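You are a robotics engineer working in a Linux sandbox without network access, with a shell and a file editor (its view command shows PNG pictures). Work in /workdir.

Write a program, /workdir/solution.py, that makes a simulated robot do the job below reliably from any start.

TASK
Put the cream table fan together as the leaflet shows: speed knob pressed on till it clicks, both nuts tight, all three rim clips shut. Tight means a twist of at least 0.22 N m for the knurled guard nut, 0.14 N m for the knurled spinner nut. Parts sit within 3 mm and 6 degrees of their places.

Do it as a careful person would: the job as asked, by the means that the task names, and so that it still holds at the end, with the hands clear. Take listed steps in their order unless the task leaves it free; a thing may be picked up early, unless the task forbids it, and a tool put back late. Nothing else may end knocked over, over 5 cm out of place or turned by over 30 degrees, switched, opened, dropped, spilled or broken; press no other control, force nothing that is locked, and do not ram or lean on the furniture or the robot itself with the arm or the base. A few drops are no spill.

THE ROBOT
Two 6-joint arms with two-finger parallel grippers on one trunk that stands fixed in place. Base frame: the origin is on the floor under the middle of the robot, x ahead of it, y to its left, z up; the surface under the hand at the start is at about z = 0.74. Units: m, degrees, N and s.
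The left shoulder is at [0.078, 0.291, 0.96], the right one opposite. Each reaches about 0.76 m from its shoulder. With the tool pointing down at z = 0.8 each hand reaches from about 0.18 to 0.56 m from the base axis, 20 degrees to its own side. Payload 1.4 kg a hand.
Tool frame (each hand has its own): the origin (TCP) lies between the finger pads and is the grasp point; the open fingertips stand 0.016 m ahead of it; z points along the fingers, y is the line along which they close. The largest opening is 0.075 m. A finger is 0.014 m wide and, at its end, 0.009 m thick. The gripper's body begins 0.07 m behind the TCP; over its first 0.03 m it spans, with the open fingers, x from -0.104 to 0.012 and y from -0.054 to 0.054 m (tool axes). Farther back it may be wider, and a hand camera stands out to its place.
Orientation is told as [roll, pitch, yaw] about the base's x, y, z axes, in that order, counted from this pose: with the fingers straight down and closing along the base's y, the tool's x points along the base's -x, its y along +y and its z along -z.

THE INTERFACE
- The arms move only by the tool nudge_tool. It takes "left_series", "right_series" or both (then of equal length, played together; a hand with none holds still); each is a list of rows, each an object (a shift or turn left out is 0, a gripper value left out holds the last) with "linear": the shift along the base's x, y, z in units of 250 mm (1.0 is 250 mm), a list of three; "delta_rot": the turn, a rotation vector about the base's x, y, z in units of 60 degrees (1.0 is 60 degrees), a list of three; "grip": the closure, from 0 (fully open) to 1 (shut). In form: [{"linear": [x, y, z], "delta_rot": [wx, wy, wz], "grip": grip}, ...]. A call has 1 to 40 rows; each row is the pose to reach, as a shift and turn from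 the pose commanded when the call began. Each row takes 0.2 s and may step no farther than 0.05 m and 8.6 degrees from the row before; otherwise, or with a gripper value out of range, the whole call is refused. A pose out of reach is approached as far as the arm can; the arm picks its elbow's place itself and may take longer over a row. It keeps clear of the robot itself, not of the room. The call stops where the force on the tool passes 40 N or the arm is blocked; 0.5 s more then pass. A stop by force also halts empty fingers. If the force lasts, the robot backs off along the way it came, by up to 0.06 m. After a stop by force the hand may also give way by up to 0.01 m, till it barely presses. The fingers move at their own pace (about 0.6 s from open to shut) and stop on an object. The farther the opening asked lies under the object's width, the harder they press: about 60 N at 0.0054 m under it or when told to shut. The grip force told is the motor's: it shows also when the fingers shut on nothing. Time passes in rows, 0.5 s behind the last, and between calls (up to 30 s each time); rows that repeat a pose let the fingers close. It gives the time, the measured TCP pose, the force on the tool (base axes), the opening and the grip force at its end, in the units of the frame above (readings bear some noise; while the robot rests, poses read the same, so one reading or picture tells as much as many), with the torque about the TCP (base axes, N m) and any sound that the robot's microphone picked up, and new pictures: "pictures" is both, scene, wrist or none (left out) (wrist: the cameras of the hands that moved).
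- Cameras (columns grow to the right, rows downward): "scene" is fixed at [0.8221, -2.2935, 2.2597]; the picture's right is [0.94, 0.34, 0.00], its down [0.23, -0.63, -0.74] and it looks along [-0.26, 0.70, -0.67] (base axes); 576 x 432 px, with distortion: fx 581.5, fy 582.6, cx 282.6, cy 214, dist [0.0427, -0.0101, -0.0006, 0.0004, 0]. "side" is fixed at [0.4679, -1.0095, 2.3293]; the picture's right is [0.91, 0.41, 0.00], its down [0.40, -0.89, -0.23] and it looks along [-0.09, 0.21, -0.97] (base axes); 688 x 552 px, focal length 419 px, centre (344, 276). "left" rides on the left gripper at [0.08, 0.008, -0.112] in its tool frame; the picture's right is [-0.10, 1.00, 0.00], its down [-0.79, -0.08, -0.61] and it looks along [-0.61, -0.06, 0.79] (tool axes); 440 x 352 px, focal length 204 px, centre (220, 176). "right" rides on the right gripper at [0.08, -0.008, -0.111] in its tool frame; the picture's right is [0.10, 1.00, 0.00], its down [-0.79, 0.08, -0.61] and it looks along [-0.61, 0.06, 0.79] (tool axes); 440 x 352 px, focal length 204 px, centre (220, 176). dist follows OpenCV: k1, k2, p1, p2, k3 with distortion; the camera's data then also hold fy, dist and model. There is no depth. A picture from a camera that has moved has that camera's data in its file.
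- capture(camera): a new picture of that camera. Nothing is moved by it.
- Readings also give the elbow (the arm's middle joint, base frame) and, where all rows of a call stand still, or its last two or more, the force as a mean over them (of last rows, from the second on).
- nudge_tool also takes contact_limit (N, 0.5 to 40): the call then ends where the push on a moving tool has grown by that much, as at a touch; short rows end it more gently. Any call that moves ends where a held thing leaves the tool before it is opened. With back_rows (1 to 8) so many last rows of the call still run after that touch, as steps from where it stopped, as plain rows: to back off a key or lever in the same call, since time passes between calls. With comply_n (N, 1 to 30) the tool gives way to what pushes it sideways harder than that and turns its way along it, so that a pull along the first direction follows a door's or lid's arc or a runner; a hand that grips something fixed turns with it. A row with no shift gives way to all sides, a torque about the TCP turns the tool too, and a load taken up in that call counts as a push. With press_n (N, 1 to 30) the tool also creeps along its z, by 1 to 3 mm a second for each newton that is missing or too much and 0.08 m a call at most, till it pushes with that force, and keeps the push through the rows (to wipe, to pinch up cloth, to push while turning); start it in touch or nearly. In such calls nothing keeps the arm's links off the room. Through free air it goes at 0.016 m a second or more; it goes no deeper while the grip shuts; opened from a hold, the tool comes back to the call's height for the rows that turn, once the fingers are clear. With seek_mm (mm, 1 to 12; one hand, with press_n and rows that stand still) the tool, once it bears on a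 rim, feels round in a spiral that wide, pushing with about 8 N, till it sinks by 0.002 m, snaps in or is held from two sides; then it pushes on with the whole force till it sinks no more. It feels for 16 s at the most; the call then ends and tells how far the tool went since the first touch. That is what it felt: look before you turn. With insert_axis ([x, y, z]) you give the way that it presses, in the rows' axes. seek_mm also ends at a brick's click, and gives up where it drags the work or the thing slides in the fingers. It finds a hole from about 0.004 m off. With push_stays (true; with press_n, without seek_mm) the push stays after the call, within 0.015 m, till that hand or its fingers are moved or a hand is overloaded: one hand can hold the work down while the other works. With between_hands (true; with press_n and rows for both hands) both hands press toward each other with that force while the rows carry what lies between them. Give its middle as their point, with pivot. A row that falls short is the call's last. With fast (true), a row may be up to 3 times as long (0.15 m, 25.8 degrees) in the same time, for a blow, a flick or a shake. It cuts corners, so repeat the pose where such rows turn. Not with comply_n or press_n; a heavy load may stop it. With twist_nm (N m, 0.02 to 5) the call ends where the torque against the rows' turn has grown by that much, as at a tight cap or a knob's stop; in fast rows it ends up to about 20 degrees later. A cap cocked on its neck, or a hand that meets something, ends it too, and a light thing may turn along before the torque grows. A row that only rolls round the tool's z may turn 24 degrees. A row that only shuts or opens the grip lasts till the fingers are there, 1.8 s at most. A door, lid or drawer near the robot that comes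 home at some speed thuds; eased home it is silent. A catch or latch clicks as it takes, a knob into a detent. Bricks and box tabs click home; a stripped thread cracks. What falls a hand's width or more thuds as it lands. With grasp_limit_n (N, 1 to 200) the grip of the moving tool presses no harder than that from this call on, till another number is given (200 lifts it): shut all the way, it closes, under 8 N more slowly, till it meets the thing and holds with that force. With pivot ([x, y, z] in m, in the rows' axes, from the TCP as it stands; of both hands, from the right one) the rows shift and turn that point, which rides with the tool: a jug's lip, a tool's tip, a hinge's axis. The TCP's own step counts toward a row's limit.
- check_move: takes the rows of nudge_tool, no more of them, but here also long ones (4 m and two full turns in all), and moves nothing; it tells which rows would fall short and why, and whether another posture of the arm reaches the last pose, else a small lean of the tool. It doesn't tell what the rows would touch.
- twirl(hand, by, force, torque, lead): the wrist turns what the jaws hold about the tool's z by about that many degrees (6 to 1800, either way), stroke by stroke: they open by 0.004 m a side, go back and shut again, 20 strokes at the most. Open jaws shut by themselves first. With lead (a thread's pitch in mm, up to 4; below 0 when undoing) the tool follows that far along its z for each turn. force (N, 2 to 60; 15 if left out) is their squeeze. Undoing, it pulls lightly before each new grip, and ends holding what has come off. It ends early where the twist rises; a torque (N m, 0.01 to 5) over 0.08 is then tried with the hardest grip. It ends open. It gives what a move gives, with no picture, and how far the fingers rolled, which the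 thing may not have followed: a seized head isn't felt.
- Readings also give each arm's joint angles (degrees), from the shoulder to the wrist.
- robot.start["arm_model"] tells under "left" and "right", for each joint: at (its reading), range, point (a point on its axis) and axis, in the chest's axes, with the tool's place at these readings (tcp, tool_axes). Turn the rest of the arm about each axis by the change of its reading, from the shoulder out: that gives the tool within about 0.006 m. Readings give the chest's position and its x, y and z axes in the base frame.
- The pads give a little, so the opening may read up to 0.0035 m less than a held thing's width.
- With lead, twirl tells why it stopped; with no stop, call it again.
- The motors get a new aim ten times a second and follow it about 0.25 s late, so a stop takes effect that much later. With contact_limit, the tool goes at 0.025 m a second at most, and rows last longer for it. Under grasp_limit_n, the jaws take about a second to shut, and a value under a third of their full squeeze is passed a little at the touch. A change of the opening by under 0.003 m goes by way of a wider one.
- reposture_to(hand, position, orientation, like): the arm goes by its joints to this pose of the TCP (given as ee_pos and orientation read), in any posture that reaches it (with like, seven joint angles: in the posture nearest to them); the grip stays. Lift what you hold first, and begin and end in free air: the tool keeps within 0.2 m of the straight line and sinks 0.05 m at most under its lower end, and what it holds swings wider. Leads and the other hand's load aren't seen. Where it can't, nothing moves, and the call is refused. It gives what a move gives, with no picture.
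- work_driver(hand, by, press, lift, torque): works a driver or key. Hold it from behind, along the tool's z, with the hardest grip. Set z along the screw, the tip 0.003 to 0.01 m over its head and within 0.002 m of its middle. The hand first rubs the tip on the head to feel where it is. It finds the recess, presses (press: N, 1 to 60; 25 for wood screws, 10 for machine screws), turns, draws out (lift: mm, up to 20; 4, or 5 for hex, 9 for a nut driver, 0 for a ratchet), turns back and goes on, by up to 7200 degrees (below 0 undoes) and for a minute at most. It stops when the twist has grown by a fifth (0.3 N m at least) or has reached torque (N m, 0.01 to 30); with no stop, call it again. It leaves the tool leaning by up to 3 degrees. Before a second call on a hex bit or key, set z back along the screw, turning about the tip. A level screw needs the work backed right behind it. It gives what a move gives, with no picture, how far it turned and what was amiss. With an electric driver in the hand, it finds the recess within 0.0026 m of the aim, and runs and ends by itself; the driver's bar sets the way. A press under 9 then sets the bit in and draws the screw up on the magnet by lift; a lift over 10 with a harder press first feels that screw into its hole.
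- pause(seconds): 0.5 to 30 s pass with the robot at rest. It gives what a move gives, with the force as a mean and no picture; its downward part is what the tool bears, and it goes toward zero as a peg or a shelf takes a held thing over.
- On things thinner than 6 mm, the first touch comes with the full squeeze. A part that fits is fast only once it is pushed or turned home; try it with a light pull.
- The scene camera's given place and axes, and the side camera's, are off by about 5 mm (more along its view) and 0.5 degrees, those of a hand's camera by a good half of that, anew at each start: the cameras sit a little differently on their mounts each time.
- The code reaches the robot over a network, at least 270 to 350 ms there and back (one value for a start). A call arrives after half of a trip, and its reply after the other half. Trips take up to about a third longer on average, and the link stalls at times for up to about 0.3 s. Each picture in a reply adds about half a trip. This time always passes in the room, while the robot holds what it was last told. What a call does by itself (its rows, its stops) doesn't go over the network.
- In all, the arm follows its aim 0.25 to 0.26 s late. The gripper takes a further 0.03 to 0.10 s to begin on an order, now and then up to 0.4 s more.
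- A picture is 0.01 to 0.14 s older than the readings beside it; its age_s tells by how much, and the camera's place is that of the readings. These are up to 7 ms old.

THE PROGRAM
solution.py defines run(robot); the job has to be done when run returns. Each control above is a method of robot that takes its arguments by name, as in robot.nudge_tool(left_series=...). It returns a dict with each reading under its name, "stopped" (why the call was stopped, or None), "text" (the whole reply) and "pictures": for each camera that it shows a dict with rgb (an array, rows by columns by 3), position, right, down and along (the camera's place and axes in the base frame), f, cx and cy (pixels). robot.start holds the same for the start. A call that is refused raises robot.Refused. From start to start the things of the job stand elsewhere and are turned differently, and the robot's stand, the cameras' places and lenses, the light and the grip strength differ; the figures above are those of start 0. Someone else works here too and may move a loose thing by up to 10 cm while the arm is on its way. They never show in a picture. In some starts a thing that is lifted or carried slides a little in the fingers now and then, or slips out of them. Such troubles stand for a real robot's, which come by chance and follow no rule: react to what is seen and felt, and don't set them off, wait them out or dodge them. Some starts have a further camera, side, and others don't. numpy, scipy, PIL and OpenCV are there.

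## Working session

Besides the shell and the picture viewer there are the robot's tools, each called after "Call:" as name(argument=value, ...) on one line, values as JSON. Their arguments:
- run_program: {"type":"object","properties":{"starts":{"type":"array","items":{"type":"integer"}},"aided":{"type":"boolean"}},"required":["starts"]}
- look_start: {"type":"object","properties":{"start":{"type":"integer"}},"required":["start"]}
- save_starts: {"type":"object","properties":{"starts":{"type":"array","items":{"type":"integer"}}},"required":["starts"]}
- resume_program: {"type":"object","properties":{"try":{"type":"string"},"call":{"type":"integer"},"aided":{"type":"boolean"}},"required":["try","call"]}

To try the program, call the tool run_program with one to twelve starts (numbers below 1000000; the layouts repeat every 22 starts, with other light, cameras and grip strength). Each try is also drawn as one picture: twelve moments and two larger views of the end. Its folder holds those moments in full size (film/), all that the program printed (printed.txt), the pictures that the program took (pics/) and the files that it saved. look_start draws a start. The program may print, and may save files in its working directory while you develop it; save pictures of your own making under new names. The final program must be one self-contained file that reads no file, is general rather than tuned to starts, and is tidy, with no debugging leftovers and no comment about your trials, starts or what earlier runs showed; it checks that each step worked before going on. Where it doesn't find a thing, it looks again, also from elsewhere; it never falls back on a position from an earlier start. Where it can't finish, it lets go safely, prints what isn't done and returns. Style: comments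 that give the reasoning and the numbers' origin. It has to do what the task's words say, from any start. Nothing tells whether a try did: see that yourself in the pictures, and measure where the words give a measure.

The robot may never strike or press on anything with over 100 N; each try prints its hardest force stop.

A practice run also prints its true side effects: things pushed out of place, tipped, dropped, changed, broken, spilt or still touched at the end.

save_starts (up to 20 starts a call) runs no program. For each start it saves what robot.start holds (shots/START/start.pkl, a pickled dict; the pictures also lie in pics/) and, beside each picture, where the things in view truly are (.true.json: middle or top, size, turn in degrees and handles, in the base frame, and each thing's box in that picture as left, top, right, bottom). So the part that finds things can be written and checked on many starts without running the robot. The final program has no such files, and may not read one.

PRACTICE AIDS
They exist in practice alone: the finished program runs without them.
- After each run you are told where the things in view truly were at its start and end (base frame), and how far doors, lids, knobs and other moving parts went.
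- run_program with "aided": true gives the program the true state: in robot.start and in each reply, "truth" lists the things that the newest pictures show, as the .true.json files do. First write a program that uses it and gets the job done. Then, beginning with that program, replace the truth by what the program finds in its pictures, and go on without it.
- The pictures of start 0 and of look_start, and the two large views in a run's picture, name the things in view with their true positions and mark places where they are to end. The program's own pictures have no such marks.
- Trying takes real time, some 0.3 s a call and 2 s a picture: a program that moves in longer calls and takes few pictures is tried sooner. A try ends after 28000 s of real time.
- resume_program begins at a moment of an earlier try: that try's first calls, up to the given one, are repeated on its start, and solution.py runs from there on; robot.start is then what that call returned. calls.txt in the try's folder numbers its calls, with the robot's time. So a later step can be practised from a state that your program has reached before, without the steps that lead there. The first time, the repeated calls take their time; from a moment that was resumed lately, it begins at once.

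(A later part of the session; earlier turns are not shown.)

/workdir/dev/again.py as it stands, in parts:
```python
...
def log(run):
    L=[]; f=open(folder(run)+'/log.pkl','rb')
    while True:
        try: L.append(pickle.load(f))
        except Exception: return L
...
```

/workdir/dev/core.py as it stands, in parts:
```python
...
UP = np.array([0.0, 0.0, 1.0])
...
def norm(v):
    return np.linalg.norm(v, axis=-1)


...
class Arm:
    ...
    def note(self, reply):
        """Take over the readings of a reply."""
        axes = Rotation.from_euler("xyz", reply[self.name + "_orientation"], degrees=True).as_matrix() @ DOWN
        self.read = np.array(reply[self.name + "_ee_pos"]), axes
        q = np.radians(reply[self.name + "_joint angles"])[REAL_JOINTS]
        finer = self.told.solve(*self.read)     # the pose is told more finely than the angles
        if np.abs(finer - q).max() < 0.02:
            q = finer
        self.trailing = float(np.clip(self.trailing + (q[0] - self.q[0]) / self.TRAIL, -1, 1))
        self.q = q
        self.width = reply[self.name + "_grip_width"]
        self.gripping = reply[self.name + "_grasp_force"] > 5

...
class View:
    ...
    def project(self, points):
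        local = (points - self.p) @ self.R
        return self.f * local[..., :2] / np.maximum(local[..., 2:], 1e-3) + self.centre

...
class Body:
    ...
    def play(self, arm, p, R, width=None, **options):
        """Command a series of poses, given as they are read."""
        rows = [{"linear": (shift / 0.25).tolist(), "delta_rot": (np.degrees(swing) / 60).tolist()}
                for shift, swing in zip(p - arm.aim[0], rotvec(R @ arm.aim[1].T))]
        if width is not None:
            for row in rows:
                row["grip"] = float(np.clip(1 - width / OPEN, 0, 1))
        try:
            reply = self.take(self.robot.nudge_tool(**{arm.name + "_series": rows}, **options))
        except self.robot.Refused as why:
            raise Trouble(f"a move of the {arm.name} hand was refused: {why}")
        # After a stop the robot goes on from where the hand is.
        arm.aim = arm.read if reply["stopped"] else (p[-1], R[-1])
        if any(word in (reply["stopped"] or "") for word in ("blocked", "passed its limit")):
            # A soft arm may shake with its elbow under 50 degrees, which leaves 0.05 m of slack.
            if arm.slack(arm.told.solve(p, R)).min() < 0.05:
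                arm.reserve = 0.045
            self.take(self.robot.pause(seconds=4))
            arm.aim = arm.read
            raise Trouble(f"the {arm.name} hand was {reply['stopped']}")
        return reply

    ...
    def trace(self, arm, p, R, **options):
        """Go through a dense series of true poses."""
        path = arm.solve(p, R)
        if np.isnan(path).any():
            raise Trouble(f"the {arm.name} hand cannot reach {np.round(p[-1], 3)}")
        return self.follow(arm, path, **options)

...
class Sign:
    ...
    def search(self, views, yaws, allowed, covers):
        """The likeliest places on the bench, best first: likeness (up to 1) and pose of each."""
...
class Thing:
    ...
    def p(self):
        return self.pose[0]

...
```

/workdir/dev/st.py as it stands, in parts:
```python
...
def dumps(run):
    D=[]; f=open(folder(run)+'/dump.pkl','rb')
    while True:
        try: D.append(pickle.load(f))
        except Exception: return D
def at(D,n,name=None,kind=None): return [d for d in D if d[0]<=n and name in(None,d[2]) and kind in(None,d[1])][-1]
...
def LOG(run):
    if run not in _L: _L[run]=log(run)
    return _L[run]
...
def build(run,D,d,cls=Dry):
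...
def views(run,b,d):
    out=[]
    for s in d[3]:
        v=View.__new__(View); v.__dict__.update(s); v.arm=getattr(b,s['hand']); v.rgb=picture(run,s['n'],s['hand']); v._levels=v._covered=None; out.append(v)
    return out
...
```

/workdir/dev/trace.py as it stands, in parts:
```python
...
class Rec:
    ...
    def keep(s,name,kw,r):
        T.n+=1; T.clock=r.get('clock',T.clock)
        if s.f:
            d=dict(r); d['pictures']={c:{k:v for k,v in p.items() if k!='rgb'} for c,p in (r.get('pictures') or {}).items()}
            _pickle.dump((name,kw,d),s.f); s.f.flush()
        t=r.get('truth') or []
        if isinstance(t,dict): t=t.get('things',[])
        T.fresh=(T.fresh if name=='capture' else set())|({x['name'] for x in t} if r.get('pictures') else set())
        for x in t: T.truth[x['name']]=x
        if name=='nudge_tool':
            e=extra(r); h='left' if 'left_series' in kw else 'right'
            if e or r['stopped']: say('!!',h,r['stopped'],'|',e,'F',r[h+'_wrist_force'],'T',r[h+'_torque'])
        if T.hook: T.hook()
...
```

```bash
cd /workdir; export OMP_NUM_THREADS=1 OPENBLAS_NUM_THREADS=1; cat > dev/slides.py <<'E'
"slides.py GLOB: the true in-hand pose of the held part at each track_load, where it changes; and the fits' supports"
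import sys; sys.path.insert(0,'/workdir/dev')
from st import *
import re
for f in sorted(glob.glob('/workdir/runs/%s/trace.txt'%sys.argv[1])):
    run=f.split('/')[-2]; S=[]
    for l in open(f):
        m=re.search(r'fit (speed knob|rear guard|guard nut|propeller|spinner nut|front guard) (\d) s([\d.]+) \[(.*?)\] \[(.*?)\]',l)
        if m: S.append((m[1],int(m[2]),float(m[3]),np.array(m[4].split(),float),np.array(m[5].split(),float))); continue
        if 'track_load' in l and S:
            best=max(S[1:],key=lambda s:s[2]) if S[1:] else None
            if best and best[2]>S[0][2]+0.05 or S[0][2]<0.5:
                e=re.search(r't([\d.]+) err\[(.*?)\].*?tt(\d+)',l)
                print(run[:3],run[9:],l.split()[0],S[0][0],'views',S[0][1],'first %.2f'%S[0][2],'best %.2f'%best[2],best[3],best[4][:2],'| err',e and (e[2],e[1],e[3]))
        S=[]
E
python3 dev/slides.py '03[1248]*' | cut -c1-170
```

```text
032 114 123 rear guard views 2 first 0.58 best 0.90 [ 0.5 -0.2 -4.5] [-1.5  3.5] | err ('-0.2 -2.   5.4', '2.5', '3')
032 114 410 propeller views 1 first 0.56 best 0.62 [2.1 0.3 1.8] [ 3.8 -7.2] | err ('-1.8  2.8  2.6', '1.2', '1')
032 114 416 propeller views 2 first 0.60 best 0.69 [-2.2 -1.6  0.7] [-0.9 -0.6] | err ('-1.4  4.3  4.4', '2.4', '3')
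032 120 131 rear guard views 2 first 0.35 best 0.82 [ 2.4 -1.6 -5.2] [-2.1  3.3] | err ('-1.1 -4.8  4.4', '2.0', '2')
032 121 325 propeller views 1 first 0.53 best 0.59 [ 1.8 -0.6  0.2] [-1.5 -2.9] | err ('-5.   2.   1.7', '0.2', '1')
032 121 335 propeller views 2 first 0.57 best 0.69 [-3.7  1.7 -4.2] [-0.5 -0.8] | err ('-1.3  4.7  0.9', '0.5', '0')
032 125 127 rear guard views 1 first 0.45 best 0.93 [3.1 1.8 0.6] [-1.6  0.4] | err (' 0.1 -0.9  7.8', '3.0', '4')
032 125 364 propeller views 1 first 0.55 best 0.63 [-2.9 -1.9 -2.2] [ 1.8 -0.9] | err ('-3.2  3.3  3. ', '1.2', '1')
032 125 370 propeller views 2 first 0.61 best 0.73 [-0.6  1.1 -1.5] [-1.   1.5] | err ('-1.4  2.7  4.9', '2.5', '3')
032 126 356 propeller views 2 first 0.60 best 0.71 [-0.4  0.4  1.1] [-0.8 -1.1] | err ('-1.6  4.4  4.4', '2.9', '3')
032 126 546 front guard views 2 first 0.28 best 0.75 [-0.4  0.1 -6.6] [0.6 1. ] | err (' 0.2 -1.5  3.8', '2.4', '3')
032 127 133 rear guard views 1 first 0.22 best 0.87 [-7.9 -0.9 -2.7] [-1.8  5.5] | err ('-1.9 -0.4 17. ', '7.5', '8')
032 127 349 propeller views 1 first 0.40 best 0.60 [-2.   2.1  4. ] [-1.7 -3.1] | err ('-1.1  4.6  1.9', '1.7', '1')
032 128 125 rear guard views 1 first 0.27 best 0.90 [-2.1  1.4 -7.2] [-1.7  5.2] | err (' 2.5 -0.5 14.2', '7.3', '7')
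032 129 113 rear guard views 1 first 0.29 best 0.92 [2.7 0.2 0.7] [-0.3  0.4] | err (' 0.1 -0.6 17. ', '8.8', '9')
032 129 344 propeller views 2 first 0.62 best 0.69 [ 0.  -1.2  4. ] [ 0.3 -0.3] | err ('-3.6  0.5  3.3', '2.7', '2')
032 130 136 rear guard views 1 first 0.21 best 0.82 [-1.2 -5.1 -3.7] [-2.   4.6] | err ('-0.6 -0.4 16.1', '7.3', '8')
032 130 401 propeller views 1 first 0.53 best 0.62 [3.9 0.3 1.7] [ 3.1 -7.4] | err ('-2.6  1.5  1.4', '1.0', '1')
032 130 407 propeller views 2 first 0.59 best 0.68 [ 4.7 -0.1 -0.8] [-3.1 -5.3] | err ('-0.1  4.2  3.1', '1.9', '2')
032 131 265 guard nut views 2 first 0.66 best 0.72 [ 0.4 -0.3 -0.4] [-0.3  2.1] | err (' 1.9 -0.8  0.2', '2.3', '1')
034 1 359 propeller views 2 first 0.55 best 0.65 [-2.9  1.1  0.7] [-2.7 -0.1] | err ('-1.4  3.6  3.3', '2.1', '2')
034 128 132 rear guard views 1 first 0.50 best 0.92 [ 1.6 -3.8  0.9] [2.4 0.3] | err ('5.3 0.5 2.9', '3.3', '3')
034 128 370 propeller views 2 first 0.58 best 0.66 [2.1 0.4 0.1] [-0.6 -0.5] | err ('2.4 4.7 3.6', '3.0', '3')
034 135 189 rear guard views 1 first 0.19 best 0.82 [-1.5  0.5 -6.1] [-2.   4.2] | err ('-1.3 -1.7 15.9', '6.9', '7')
034 135 455 propeller views 2 first 0.64 best 0.73 [ 0.5 -0.1  0.2] [ 0.2 -0. ] | err ('2.5 1.3 3.8', '2.7', '3')
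034 138 129 rear guard views 2 first 0.58 best 0.85 [-0.1 -0.6 -4.7] [-1.4  3.2] | err ('-0.6 -1.1  4.5', '2.6', '3')
034 138 320 propeller views 1 first 0.51 best 0.60 [-3.  -0.4  5.9] [ 1.3 -0.8] | err ('-3.4  4.9  1.8', '1.0', '1')
034 139 132 rear guard views 1 first 0.59 best 0.95 [1.2 2.3 5. ] [ 1.2 -3.3] | err ('1.5 1.8 5.1', '2.4', '2')
034 139 339 propeller views 2 first 0.59 best 0.68 [-2.4  1.9  6.6] [-0.7 -0.6] | err ('-4.2 -3.   6.1', '2.8', '3')
034 144 127 rear guard views 1 first 0.23 best 0.89 [-1.4 -2.6 -6.7] [-2.3  4. ] | err ('-0.4 -0.8 13.4', '6.3', '6')
034 144 364 propeller views 1 first 0.58 best 0.65 [-1.2  1.8  1.4] [3.1 0.4] | err ('-4.3  1.9  3.2', '1.1', '2')
034 22 126 rear guard views 1 first 0.23 best 0.82 [3.  0.6 0.6] [0.3 0.5] | err ('-3.3  0.3 20.7', '9.8', '10')
034 31 357 propeller views 2 first 0.51 best 0.61 [0.3 1.4 0.8] [-0.4 -1.1] | err ('-2.   5.2  5. ', '2.4', '3')
038 128 134 rear guard views 2 first 0.59 best 0.79 [-0.2 -2.9 -0.7] [1.8 1.6] | err (' 0.7 -0.5  8.6', '4.0', '4')
038 128 385 propeller views 2 first 0.49 best 0.69 [0.1 0.4 0.3] [-2.   0.7] | err ('1.9 4.1 3.7', '2.9', '3')
038 131 134 rear guard views 1 first 0.18 best 0.92 [ 2.6  3.4 -4.6] [-0.4  0. ] | err ('-3.  -0.4 20.5', '8.6', '9')
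038 131 466 propeller views 1 first 0.57 best 0.64 [ 0.9  0.2 -0.3] [ 2.  -2.2] | err ('-3.  -0.6  0.4', '0.2', '1')
038 158 120 rear guard views 2 first 0.31 best 0.92 [ 2.7  1.7 -4.5] [0.3 1.8] | err ('-1.  -1.4 14.3', '7.0', '7')
038 164 151 rear guard views 2 first 0.55 best 0.90 [-0.  -0.8 -5.4] [-2.   3.3] | err ('-0.  -2.7  5.4', '2.2', '2')
038 164 415 propeller views 2 first 0.59 best 0.68 [-2.3  3.7  5.4] [-1.9 -0.1] | err ('3.3 2.9 3. ', '1.7', '2')
038 167 433 spinner nut views 1 first 0.55 best 0.69 [ -8.4 -18.6   5. ] [-6.6  2.1] | err ('-11.  -17.2   4.7', '8.1', '1')
038 167 439 spinner nut views 2 first 0.60 best 0.71 [ 7.4 20.  -4.4] [-2.8  2.1] | err ('-1.2 -0.4 -1.7', '3.9', '7')
038 168 129 rear guard views 1 first 0.30 best 0.96 [2.1 1.8 5.7] [ 1.4 -3.8] | err ('-1.1 -1.1  5. ', '2.3', '2')
038 168 343 propeller views 2 first 0.57 best 0.70 [-3.1 -0.1  0.5] [-2.9 -0.6] | err ('-2.1  3.3  1.8', '0.3', '1')
038 169 355 propeller views 2 first 0.62 best 0.69 [-1.7 -0.4  0.1] [-0.9 -0.3] | err ('-0.7  3.8  2.8', '1.7', '2')
038 171 147 rear guard views 1 first 0.57 best 0.90 [-0.5 -0.9 -4.4] [-3.5  1.9] | err ('-1.6 -2.7  8.6', '4.9', '5')
038 171 401 propeller views 2 first 0.57 best 0.72 [0.4 0.8 1. ] [1.7 1.4] | err ('2.5 1.9 2.5', '1.9', '2')
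038 173 138 rear guard views 1 first 0.28 best 0.91 [ 1.8 -1.4  0.1] [0.2 0. ] | err ('-1.4 -2.5 16.8', '8.3', '9')
038 174 149 rear guard views 1 first 0.23 best 0.80 [-0.5  1.3 -5. ] [-1.5  3.7] | err (' 1.8 -1.  14.9', '6.5', '7')
038 174 398 propeller views 2 first 0.56 best 0.65 [2.  0.3 0.1] [-0.6 -0.8] | err ('0.2 3.4 3.7', '2.9', '3')
```

```bash
cd /workdir; export OMP_NUM_THREADS=1 OPENBLAS_NUM_THREADS=1; cat > dev/sway.py <<'E'
import sys; sys.path.insert(0,'/workdir/dev')
from st import *
for f in sorted(glob.glob('/workdir/runs/%s/log.pkl'%sys.argv[1])):
    run=f.split('/')[-2]; L=log(run); last={}; out=[]; seq=[]
    for n,(name,kw,r) in enumerate(L):
        if name=='nudge_tool':
            h='left' if 'left_series' in kw else 'right'; rows=kw[h+'_series']
            if len(rows)==1:
                seq.append((n,h,norm(np.subtract(r[h+'_ee_pos'],last[h+'_ee_pos']))*1000,r[h+'_joint angles'][3]))
            else:
                if seq and max(s[2] for s in seq)>2.5: out.append('%d%s(e%.0f):'%(seq[0][0],seq[0][1][0],seq[0][3])+','.join('%.0f'%s[2] for s in seq))
                seq=[]
        if name!='capture': last=r
    print(run,' '.join(out))
E
python3 dev/sway.py '038*' | cut -c1-420
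```

```text
038_start128 
038_start131 423r(e39):4,0
038_start158 
038_start164 
038_start165 
038_start167 365r(e30):4,0
038_start168 
038_start169 
038_start170 
038_start171 
038_start173 
038_start174 
```

```bash
cd /workdir; export OMP_NUM_THREADS=1 OPENBLAS_NUM_THREADS=1; cat > dev/rd.py <<'E'
"rd.py run hand from to: readings"
import sys; sys.path.insert(0,'/workdir/dev')
from st import *
L=LOG(sys.argv[1]); h=sys.argv[2]
for n in range(int(sys.argv[3]),int(sys.argv[4])+1):
    name,kw,r=L[n]; pics=r.get('pictures') or {}
    if name=='capture': print(n,name,{c:(np.round(p['position'],4).tolist(),p.get('age_s')) for c,p in pics.items()})
    else:
        rows=kw.get(h+'_series') or []
        print(n,name,len(rows),rows and (np.array(rows[-1]['linear'])*250).round().tolist(),r.get('clock'),r.get(h+'_ee_pos'),r.get(h+'_orientation'),r.get(h+'_joint angles'),r.get(h+'_wrist_force'))
E
python3 dev/rd.py 038_start131 right 156 163; python3 dev/rd.py 038_start131 right 417 427; grep "^ 15[6-9] \|^ 41[89] \|^ 42[0-6] " runs/038_start131/trace.txt | cut -c1-160
```

```text
156 nudge_tool 2 [0.0, 0.0, 0.0] 333.9 [0.3726, -0.0872, 1.0041] [50.3, 1.3, -67.0] [29.4, -17.3, 0.0, 133.7, 13.4, 94.1, 95.1] [-1.3, -0.3, -0.6]
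157 nudge_tool 20 [118.0, 280.0, -165.0] 339.1 [0.49, 0.1881, 0.8327] [2.8, -44.2, 28.6] [50.8, 69.2, 0.0, 38.5, 29.5, 102.6, 16.1] [-2.3, -2.7, -0.6]
158 nudge_tool 3 [-0.0, 0.0, -8.0] 340.6 [0.4926, 0.1925, 0.8337] [3.4, -45.4, 28.1] [50.8, 69.7, 0.0, 37.8, 28.4, 102.6, 16.1] [1.3, 0.9, -0.1]
159 nudge_tool 1 [0.0, 0.0, 0.0] 341.6 [0.4925, 0.1925, 0.8336] [3.4, -45.4, 28.1] [50.8, 69.7, 0.0, 37.8, 28.4, 102.6, 16.1] [1.1, 0.6, 0.2]
160 capture {'right': ([0.3795, 0.1155, 0.8546], 0.028)}
161 capture {'scene': ([0.8553, -1.2721, 2.0974], 0.049)}
162 nudge_tool 3 [1.0, -1.0, 7.0] 344.5 [0.4935, 0.1925, 0.8426] [3.7, -45.7, 27.9] [50.8, 69.2, 0.0, 37.0, 29.4, 102.6, 16.2] [0.3, -1.8, 0.3]
163 nudge_tool 27 [-171.0, -576.0, 222.0] 350.8 [0.3211, -0.3839, 1.0615] [-2.5, -31.7, -12.9] [-17.0, -16.6, 0.0, 102.9, 61.9, 90.3, -3.5] [-0.1, 1.3, -1.7]
417 nudge_tool 2 [0.0, 0.0, 0.0] 1025.8 [0.3219, -0.384, 1.0631] [-2.5, -31.8, -12.7] [-17.1, -16.5, 0.0, 102.4, 62.2, 90.2, -3.7] [-0.1, 0.9, 0.1]
418 nudge_tool 19 [391.0, 285.0, -202.0] 1030.8 [0.7109, -0.1018, 0.8542] [1.9, -55.1, 5.1] [18.7, 66.0, 0.0, 46.8, 12.6, 99.2, 7.8] [-6.5, -2.0, -0.1]
419 nudge_tool 3 [-0.0, 2.0, -8.0] 1032.3 [0.7108, -0.0987, 0.8518] [2.0, -55.4, 5.3] [19.0, 66.2, 0.0, 47.0, 11.8, 99.3, 7.8] [4.0, 0.3, -0.2]
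420 nudge_tool 1 [0.0, 0.0, 0.0] 1033.4 [0.7108, -0.0987, 0.851] [2.0, -55.4, 5.3] [19.0, 66.3, 0.0, 47.0, 11.8, 99.3, 7.8] [-1.0, -1.6, 0.0]
421 capture {'right': ([0.5749, -0.1232, 0.8484], 0.03)}
422 nudge_tool 7 [12.0, 7.0, -34.0] 1036.1 [0.7231, -0.0921, 0.8178] [2.6, -55.7, 4.7] [19.1, 74.3, 0.0, 38.9, 11.6, 99.3, 8.1] [-6.8, -2.3, 0.0]
423 nudge_tool 1 [0.0, 0.0, 0.0] 1037.2 [0.721, -0.0926, 0.8145] [2.4, -55.2, 4.9] [19.1, 74.3, 0.0, 39.3, 11.7, 99.3, 8.1] [-8.9, -3.0, -0.5]
424 nudge_tool 1 [0.0, 0.0, 0.0] 1038.3 [0.7209, -0.0926, 0.8144] [2.4, -55.2, 4.9] [19.1, 74.3, 0.0, 39.3, 11.7, 99.3, 8.1] [-8.3, -3.2, -0.7]
425 capture {'right': ([0.585, -0.1172, 0.8122], 0.014)}
426 nudge_tool 14 [11.0, 5.0, -2.0] 1040.4 [0.7201, -0.094, 0.8018] [1.3, -54.8, 9.7] [18.4, 74.7, 0.0, 41.3, 9.4, 95.8, 5.0] [4.7, 1.8, -0.6]
427 pause 0 [] 1045.2 [0.7192, -0.0947, 0.797] [1.2, -54.2, 9.8] [18.4, 75.3, 0.0, 40.8, 9.9, 95.8, 5.0] [6.8, 1.6, -0.2]
 156   334       grip(right,0.0682,30) -> {} w68.6 F0.1 
 158   341       go(right,([0.489 0.14  0.8  ],.)) -> True off[ 1.  -0.7 -0.6] lag[-1.1  0.6  0.8] 
 419  1032         go(right,([ 0.688 -0.14   0.81 ],.)) -> True off[-2.  -3.1 -0.7] lag[1.5 3.3 1.1] 
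 421  1033           fit propeller 1 s0.69 [12.7  5.8 -2. ] [ 0.   0.  -0.4]
 421  1033         refit(propeller,(v),(0.004,0.004,0.001,0,0,3),(8,6,4,3,2,1.5)) -> True [ 709. -133.  738.] y45.9 t0.0 err[ 9.   6.4 -2. ] y0.1 tt0 
 421  1033         confirm(propeller,(v)) -> None [ 709. -133.  738.] y45.9 t0.0 err[ 9.   6.4 -2. ] y0.1 tt0 
 425  1038           fit propeller 1 s0.58 [6.8 3.  0.8] [-0.   0.  10.9]
 425  1038         refit(propeller,(v),(0.002,0.002,0.001,0,0,3),(8,6,4,3,2,1.5)) -> True [ 715.8 -129.9  738.8] y56.8 t0.0 err[17.7  6.4 -1.2] y0.1 tt0 
 425  1038         confirm(propeller,(v),0.002) -> None [ 715.8 -129.9  738.8] y56.8 t0.0 err[17.7  6.4 -1.2] y0.1 tt0 
 426  1040         !! right stopped in row 4 (right hand): the force on the tool passed its limit at 40 N (the readings are from after the stop); the commanded 
```

```bash
cd /workdir; cat > solution.py <<'E'
import numpy as np, cv2
def run(robot):
    def dark(rgb):
        g=rgb[...,:3].mean(2); m=(g[40:200,120:320]<35); ys,xs=np.nonzero(m); return xs.mean().round(2),ys.mean().round(2),m.sum()
    def snap(tag):
        p=robot.capture(camera='right')['pictures']['right']; print(tag,dark(np.asarray(p['rgb'])),np.round(p['position'],4),p['age_s'])
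    def move(v,n=3):
        r=robot.nudge_tool(right_series=[{'linear':list(np.array(v)/250*min((k+1)/n,1))} for k in range(n+1)]); print('move',v,r['right_ee_pos'],r['right_orientation'],r['right_joint angles'])
    for k in range(5): snap('still')
    robot.pause(seconds=4); snap('after 4 s'); snap('again')
    for v in ([0,0,12],[0,0,-12],[10,0,0],[-10,0,0],[0,10,0],[0,-10,0]):
        move(v); snap('a'); snap('b')
E
sed -n 158,164p runs/038_start131/calls.txt | cut -c1-150
```

```text
158 340.6 s nudge_tool
159 341.6 s nudge_tool
160 341.9 s capture
161 342.5 s capture
162 344.5 s nudge_tool
163 350.8 s nudge_tool
164 354.6 s nudge_tool
```

Call:
resume_program(try="038_start131", call=159, aided=true)

```text
start 131: the program ran to its end; ended at 361 s after 26 calls; force stops 0; side effects: none; picture: runs/039_start131/film.png
truly, at the start (base frame, m): cream table fan middle [0.506, -0.032, 0.841], turned 138.0 degrees; rear guard middle [0.583, -0.212, 0.757], turned -45.0 degrees; blue propeller middle [0.731, -0.108, 0.753], turned 43.0 degrees; front guard middle [0.304, 0.08, 0.768], turned -36.0 degrees; speed knob middle [0.423, 0.303, 0.749], turned 68.0 degrees; knurled guard nut middle [0.508, 0.162, 0.747], turned -115.0 degrees; knurled spinner nut middle [0.43, 0.214, 0.749], turned 138.0 degrees; back rim clip middle [0.365, 0.163, 0.748], turned to 110.0 degrees (shut 0.0, open 110.0); red plug middle [0.288, 0.285, 0.746], turned -45.0 degrees; red test lead middle [0.181, 0.207, 0.742]; left rim clip middle [0.201, 0.09, 0.748], turned to 110.0 degrees (shut 0.0, open 110.0); red plug middle [0.26, 0.314, 0.746], turned -45.0 degrees; yellow plug middle [0.232, 0.342, 0.746], turned -45.0 degrees; yellow test lead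 middle [0.124, 0.263, 0.742]; right rim clip middle [0.346, -0.015, 0.748], turned to 110.0 degrees (shut 0.0, open 110.0); yellow plug middle [0.203, 0.37, 0.746], turned -45.0 degrees
truly, at the end (base frame, m): cream table fan middle [0.506, -0.032, 0.841], turned 138.0 degrees; rear guard middle [0.485, -0.055, 0.907], turned -43.0 degrees; blue propeller middle [0.731, -0.108, 0.753], turned 43.0 degrees; front guard middle [0.304, 0.08, 0.768], turned -36.0 degrees; speed knob middle [0.552, 0.018, 0.774], turned -108.0 degrees; knurled guard nut middle [0.508, 0.162, 0.747], turned -115.0 degrees; knurled spinner nut middle [0.43, 0.214, 0.749], turned 138.0 degrees; back rim clip middle [0.365, 0.163, 0.748], turned to 110.0 degrees (shut 0.0, open 110.0); leaflet middle [0.703, 0.217, 0.872], turned -46.0 degrees; right rim clip middle [0.346, -0.015, 0.748], turned to 110.0 degrees (shut 0.0, open 110.0); red plug middle [0.288, 0.285, 0.746], turned -45.0 degrees; red plug middle [0.26, 0.314, 0.746], turned -45.0 degrees; left rim clip middle [0.201, 0.09, 0.748], turned to 110.0 degrees (shut 0.0, open 110.0); yellow plug middle [0.232, 0.342, 0.746], turned -45.0 degrees; yellow plug middle [0.203, 0.37, 0.746], turned -45.0 degrees; red test lead middle [0.181, 0.207, 0.742]
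truly, parts that move: back rim clip turns from 0 (shut) to 110 (open) degrees: 110 at the start, 110 to 110 on the way, 110 at the end; left rim clip turns from 0 (shut) to 110 (open) degrees: 110 at the start, 110 to 110 on the way, 110 at the end; right rim clip turns from 0 (shut) to 110 (open) degrees: 110 at the start, 110 to 110 on the way, 110 at the end
still (np.float64(95.4), np.float64(115.42), np.int64(3372)) [0.3791 0.114  0.8527] 0.022
still (np.float64(99.16), np.float64(116.13), np.int64(3781)) [0.3792 0.114  0.8527] 0.04
still (np.float64(95.6), np.float64(115.58), np.int64(3378)) [0.3792 0.114  0.8527] 0.025
still (np.float64(94.83), np.float64(114.93), np.int64(3263)) [0.3792 0.114  0.8528] 0.043
still (np.float64(98.22), np.float64(116.27), np.int64(3665)) [0.3792 0.114  0.8528] 0.018
after 4 s (np.float64(98.39), np.float64(116.25), np.int64(3696)) [0.3792 0.1142 0.853 ] 0.044
again (np.float64(95.02), np.float64(115.44), np.int64(3359)) [0.3792 0.1142 0.853 ] 0.029
move [0, 0, 12] [0.4935, 0.1931, 0.8475] [3.8, -45.9, 28.1] [50.8, 68.7, 0.0, 37.0, 29.5, 102.5, 16.0]
a (np.float64(95.17), np.float64(109.36), np.int64(3414)) [0.3806 0.1155 0.8673] 0.038
b (np.float64(93.59), np.float64(108.44), np.int64(3295)) [0.3806 0.1155 0.8673] 0.023
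move [0, 0, -12] [0.4933, 0.1938, 0.8375] [3.7, -45.8, 28.2] [50.8, 69.4, 0.0, 37.9, 28.1, 102.5, 16.0]
a (np.float64(91.88), np.float64(107.6), np.int64(2792)) [0.3803 0.1163 0.8572] 0.029
b (np.float64(95.99), np.float64(112.47), np.int64(3524)) [0.3803 0.1163 0.8572] 0.014
move [10, 0, 0] [0.5004, 0.1935, 0.8336] [3.4, -45.7, 28.5] [50.3, 72.3, 0.0, 33.0, 30.2, 102.2, 15.4]
a (np.float64(95.86), np.float64(113.21), np.int64(3343)) [0.3878 0.116  0.8541] 0.027
b (np.float64(97.74), np.float64(113.85), np.int64(3587)) [0.3879 0.1161 0.8543] 0.015
move [-10, 0, 0] [0.4932, 0.19, 0.8301] [3.0, -45.1, 28.9] [50.6, 69.7, 0.0, 38.6, 27.9, 102.3, 15.5]
a (np.float64(93.86), np.float64(109.25), np.int64(3005)) [0.3818 0.1148 0.8549] 0.035
b (np.float64(99.84), np.float64(115.99), np.int64(3832)) [0.3808 0.1136 0.8523] 0.02
move [0, 10, 0] [0.4932, 0.2034, 0.8442] [4.0, -46.5, 28.3] [51.4, 72.3, 0.0, 31.1, 31.4, 102.7, 16.1]
a (np.float64(96.65), np.float64(119.63), np.int64(3697)) [0.3807 0.125  0.8627] 0.046
b (np.float64(86.63), np.float64(104.78), np.int64(2906)) [0.3815 0.126  0.8649] 0.02
move [0, -10, 0] [0.4885, 0.1923, 0.8236] [2.7, -44.4, 29.0] [51.1, 70.5, 0.0, 38.1, 28.4, 102.7, 16.0]
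a (np.float64(88.64), np.float64(104.96), np.int64(2966)) [0.3762 0.115  0.8467] 0.037
b (np.float64(97.57), np.float64(121.36), np.int64(3927)) [0.3754 0.1143 0.8453] 0.015
```

```bash
cd /workdir; ls runs/039_start131/pics | head -30 | tr '\n' ' '; python3 - <<'E'
import cv2,glob,numpy as np
F=sorted(glob.glob('/workdir/runs/039_start131/pics/*right.png'))[-19:]
I=[cv2.imread(f) for f in F]; g=[cv2.cvtColor(i,cv2.COLOR_BGR2GRAY).astype('f4') for i in I]
for f,x in zip(F,g):
    t=g[0][85:150,190:255]; r=cv2.matchTemplate(x[40:200,150:300],t,cv2.TM_CCOEFF_NORMED); y,xx=np.unravel_index(r.argmax(),r.shape); print(f[-13:],xx-40,y-45,round(float(r.max()),2))
cv2.imwrite('/workdir/pics/a.png',np.vstack([np.hstack([i[40:260,110:330] for i in I[k:k+4]]) for k in (0,4)]))
E
```

```text
192_right.json 192_right.png 193_right.json 193_right.png 194_right.json 194_right.png 195_right.json 195_right.png 196_right.json 196_right.png 198_right.json 198_right.png 199_right.json 199_right.png 201_right.json 201_right.png 202_right.json 202_right.png 204_right.json 204_right.png 205_right.json 205_right.png 208_right.json 208_right.png 209_right.json 209_right.png 211_right.json 211_right.png 212_right.json 212_right.png 192_right.png 0 0 1.0
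193_right.png 0 0 1.0
194_right.png 0 0 1.0
195_right.png 0 0 1.0
196_right.png 0 0 1.0
198_right.png 0 -1 1.0
199_right.png 0 -1 1.0
201_right.png 0 -18 0.98
202_right.png 0 -18 0.98
204_right.png -1 -8 0.99
205_right.png -1 -8 0.99
208_right.png 1 -3 1.0
209_right.png 1 -4 1.0
211_right.png 1 -7 0.99
212_right.png 1 1 1.0
214_right.png -6 5 0.99
215_right.png -7 -19 0.98
217_right.png -9 -12 0.98
218_right.png -7 14 0.98
```

View /workdir/pics/a.png

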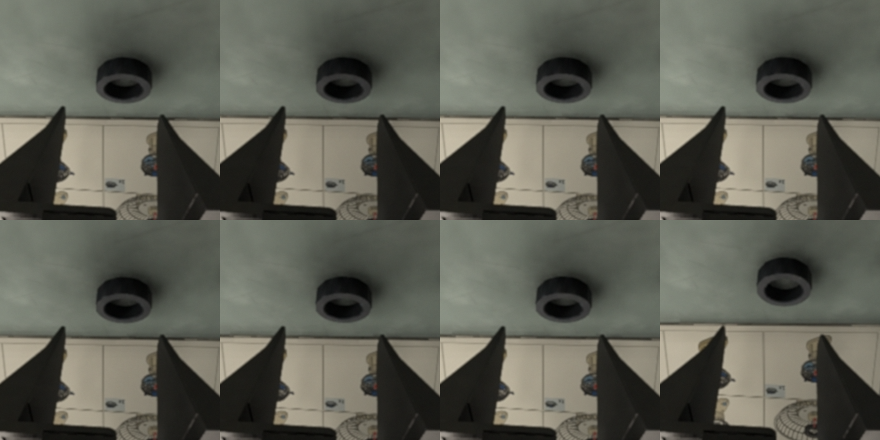

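```bash
cd /workdir; export OMP_NUM_THREADS=1 OPENBLAS_NUM_THREADS=1; python3 - <<'E'
import sys; sys.path.insert(0,'/workdir/dev')
from st import *
import json
run='038_start131'; D=dumps(run); d=at(D,160,'guard nut','fit'); b=build(run,D,d,Fitter); v=views(run,b,d)[0]; guess=d[4][0]
g0=cv2.cvtColor(v.rgb,cv2.COLOR_RGB2GRAY).astype('f4'); x=cv2.cvtColor(cv2.imread('/workdir/runs/039_start131/pics/192_right.png'),cv2.COLOR_BGR2GRAY).astype('f4')
r=cv2.matchTemplate(g0[40:200,150:300],x[85:150,190:255],cv2.TM_CCOEFF_NORMED); y,xx=np.unravel_index(r.argmax(),r.shape); print('orig vs replay',xx-40,y-45)
print('model nut centre',v.project(guess[0]+0.0074*UP))
print(np.degrees(b.right.errors[:6]),np.degrees(b.right.errors[12:15]),np.degrees(b.left.errors[12:15]))
for rr in sorted(glob.glob('/workdir/runs/038_*')):
    rr=rr.split('/')[-1]; s=dumps(rr)[-1][6]; print(rr,[np.degrees(a[1][12:15]).round(3).tolist() for a in s['arms']])
E
```

```text
orig vs replay 0 -3
model nut centre [227.085 109.717]
[-3.233 -0.823  0.454  8.682 -2.39  -1.48 ] [0.051 0.164 0.407] [0.048 0.118 0.352]
038_start128 [[0.058, 0.13, 0.305], [0.052, 0.114, 0.334]]
038_start131 [[0.048, 0.118, 0.352], [0.051, 0.164, 0.407]]
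038_start158 [[0.052, 0.132, 0.315], [0.048, 0.128, 0.342]]
038_start164 [[0.051, 0.126, 0.325], [0.051, 0.128, 0.354]]
038_start165 [[0.045, 0.105, 0.331], [0.051, 0.111, 0.332]]
038_start167 [[0.046, 0.129, 0.318], [0.047, 0.126, 0.324]]
038_start168 [[0.046, 0.114, 0.304], [0.046, 0.119, 0.3]]
038_start169 [[0.049, 0.14, 0.331], [0.051, 0.118, 0.331]]
038_start170 [[0.05, 0.126, 0.314], [0.048, 0.1, 0.315]]
038_start171 [[0.046, 0.132, 0.349], [0.049, 0.119, 0.33]]
038_start173 [[0.048, 0.137, 0.333], [0.046, 0.117, 0.312]]
038_start174 [[0.049, 0.12, 0.328], [0.054, 0.128, 0.336]]
```

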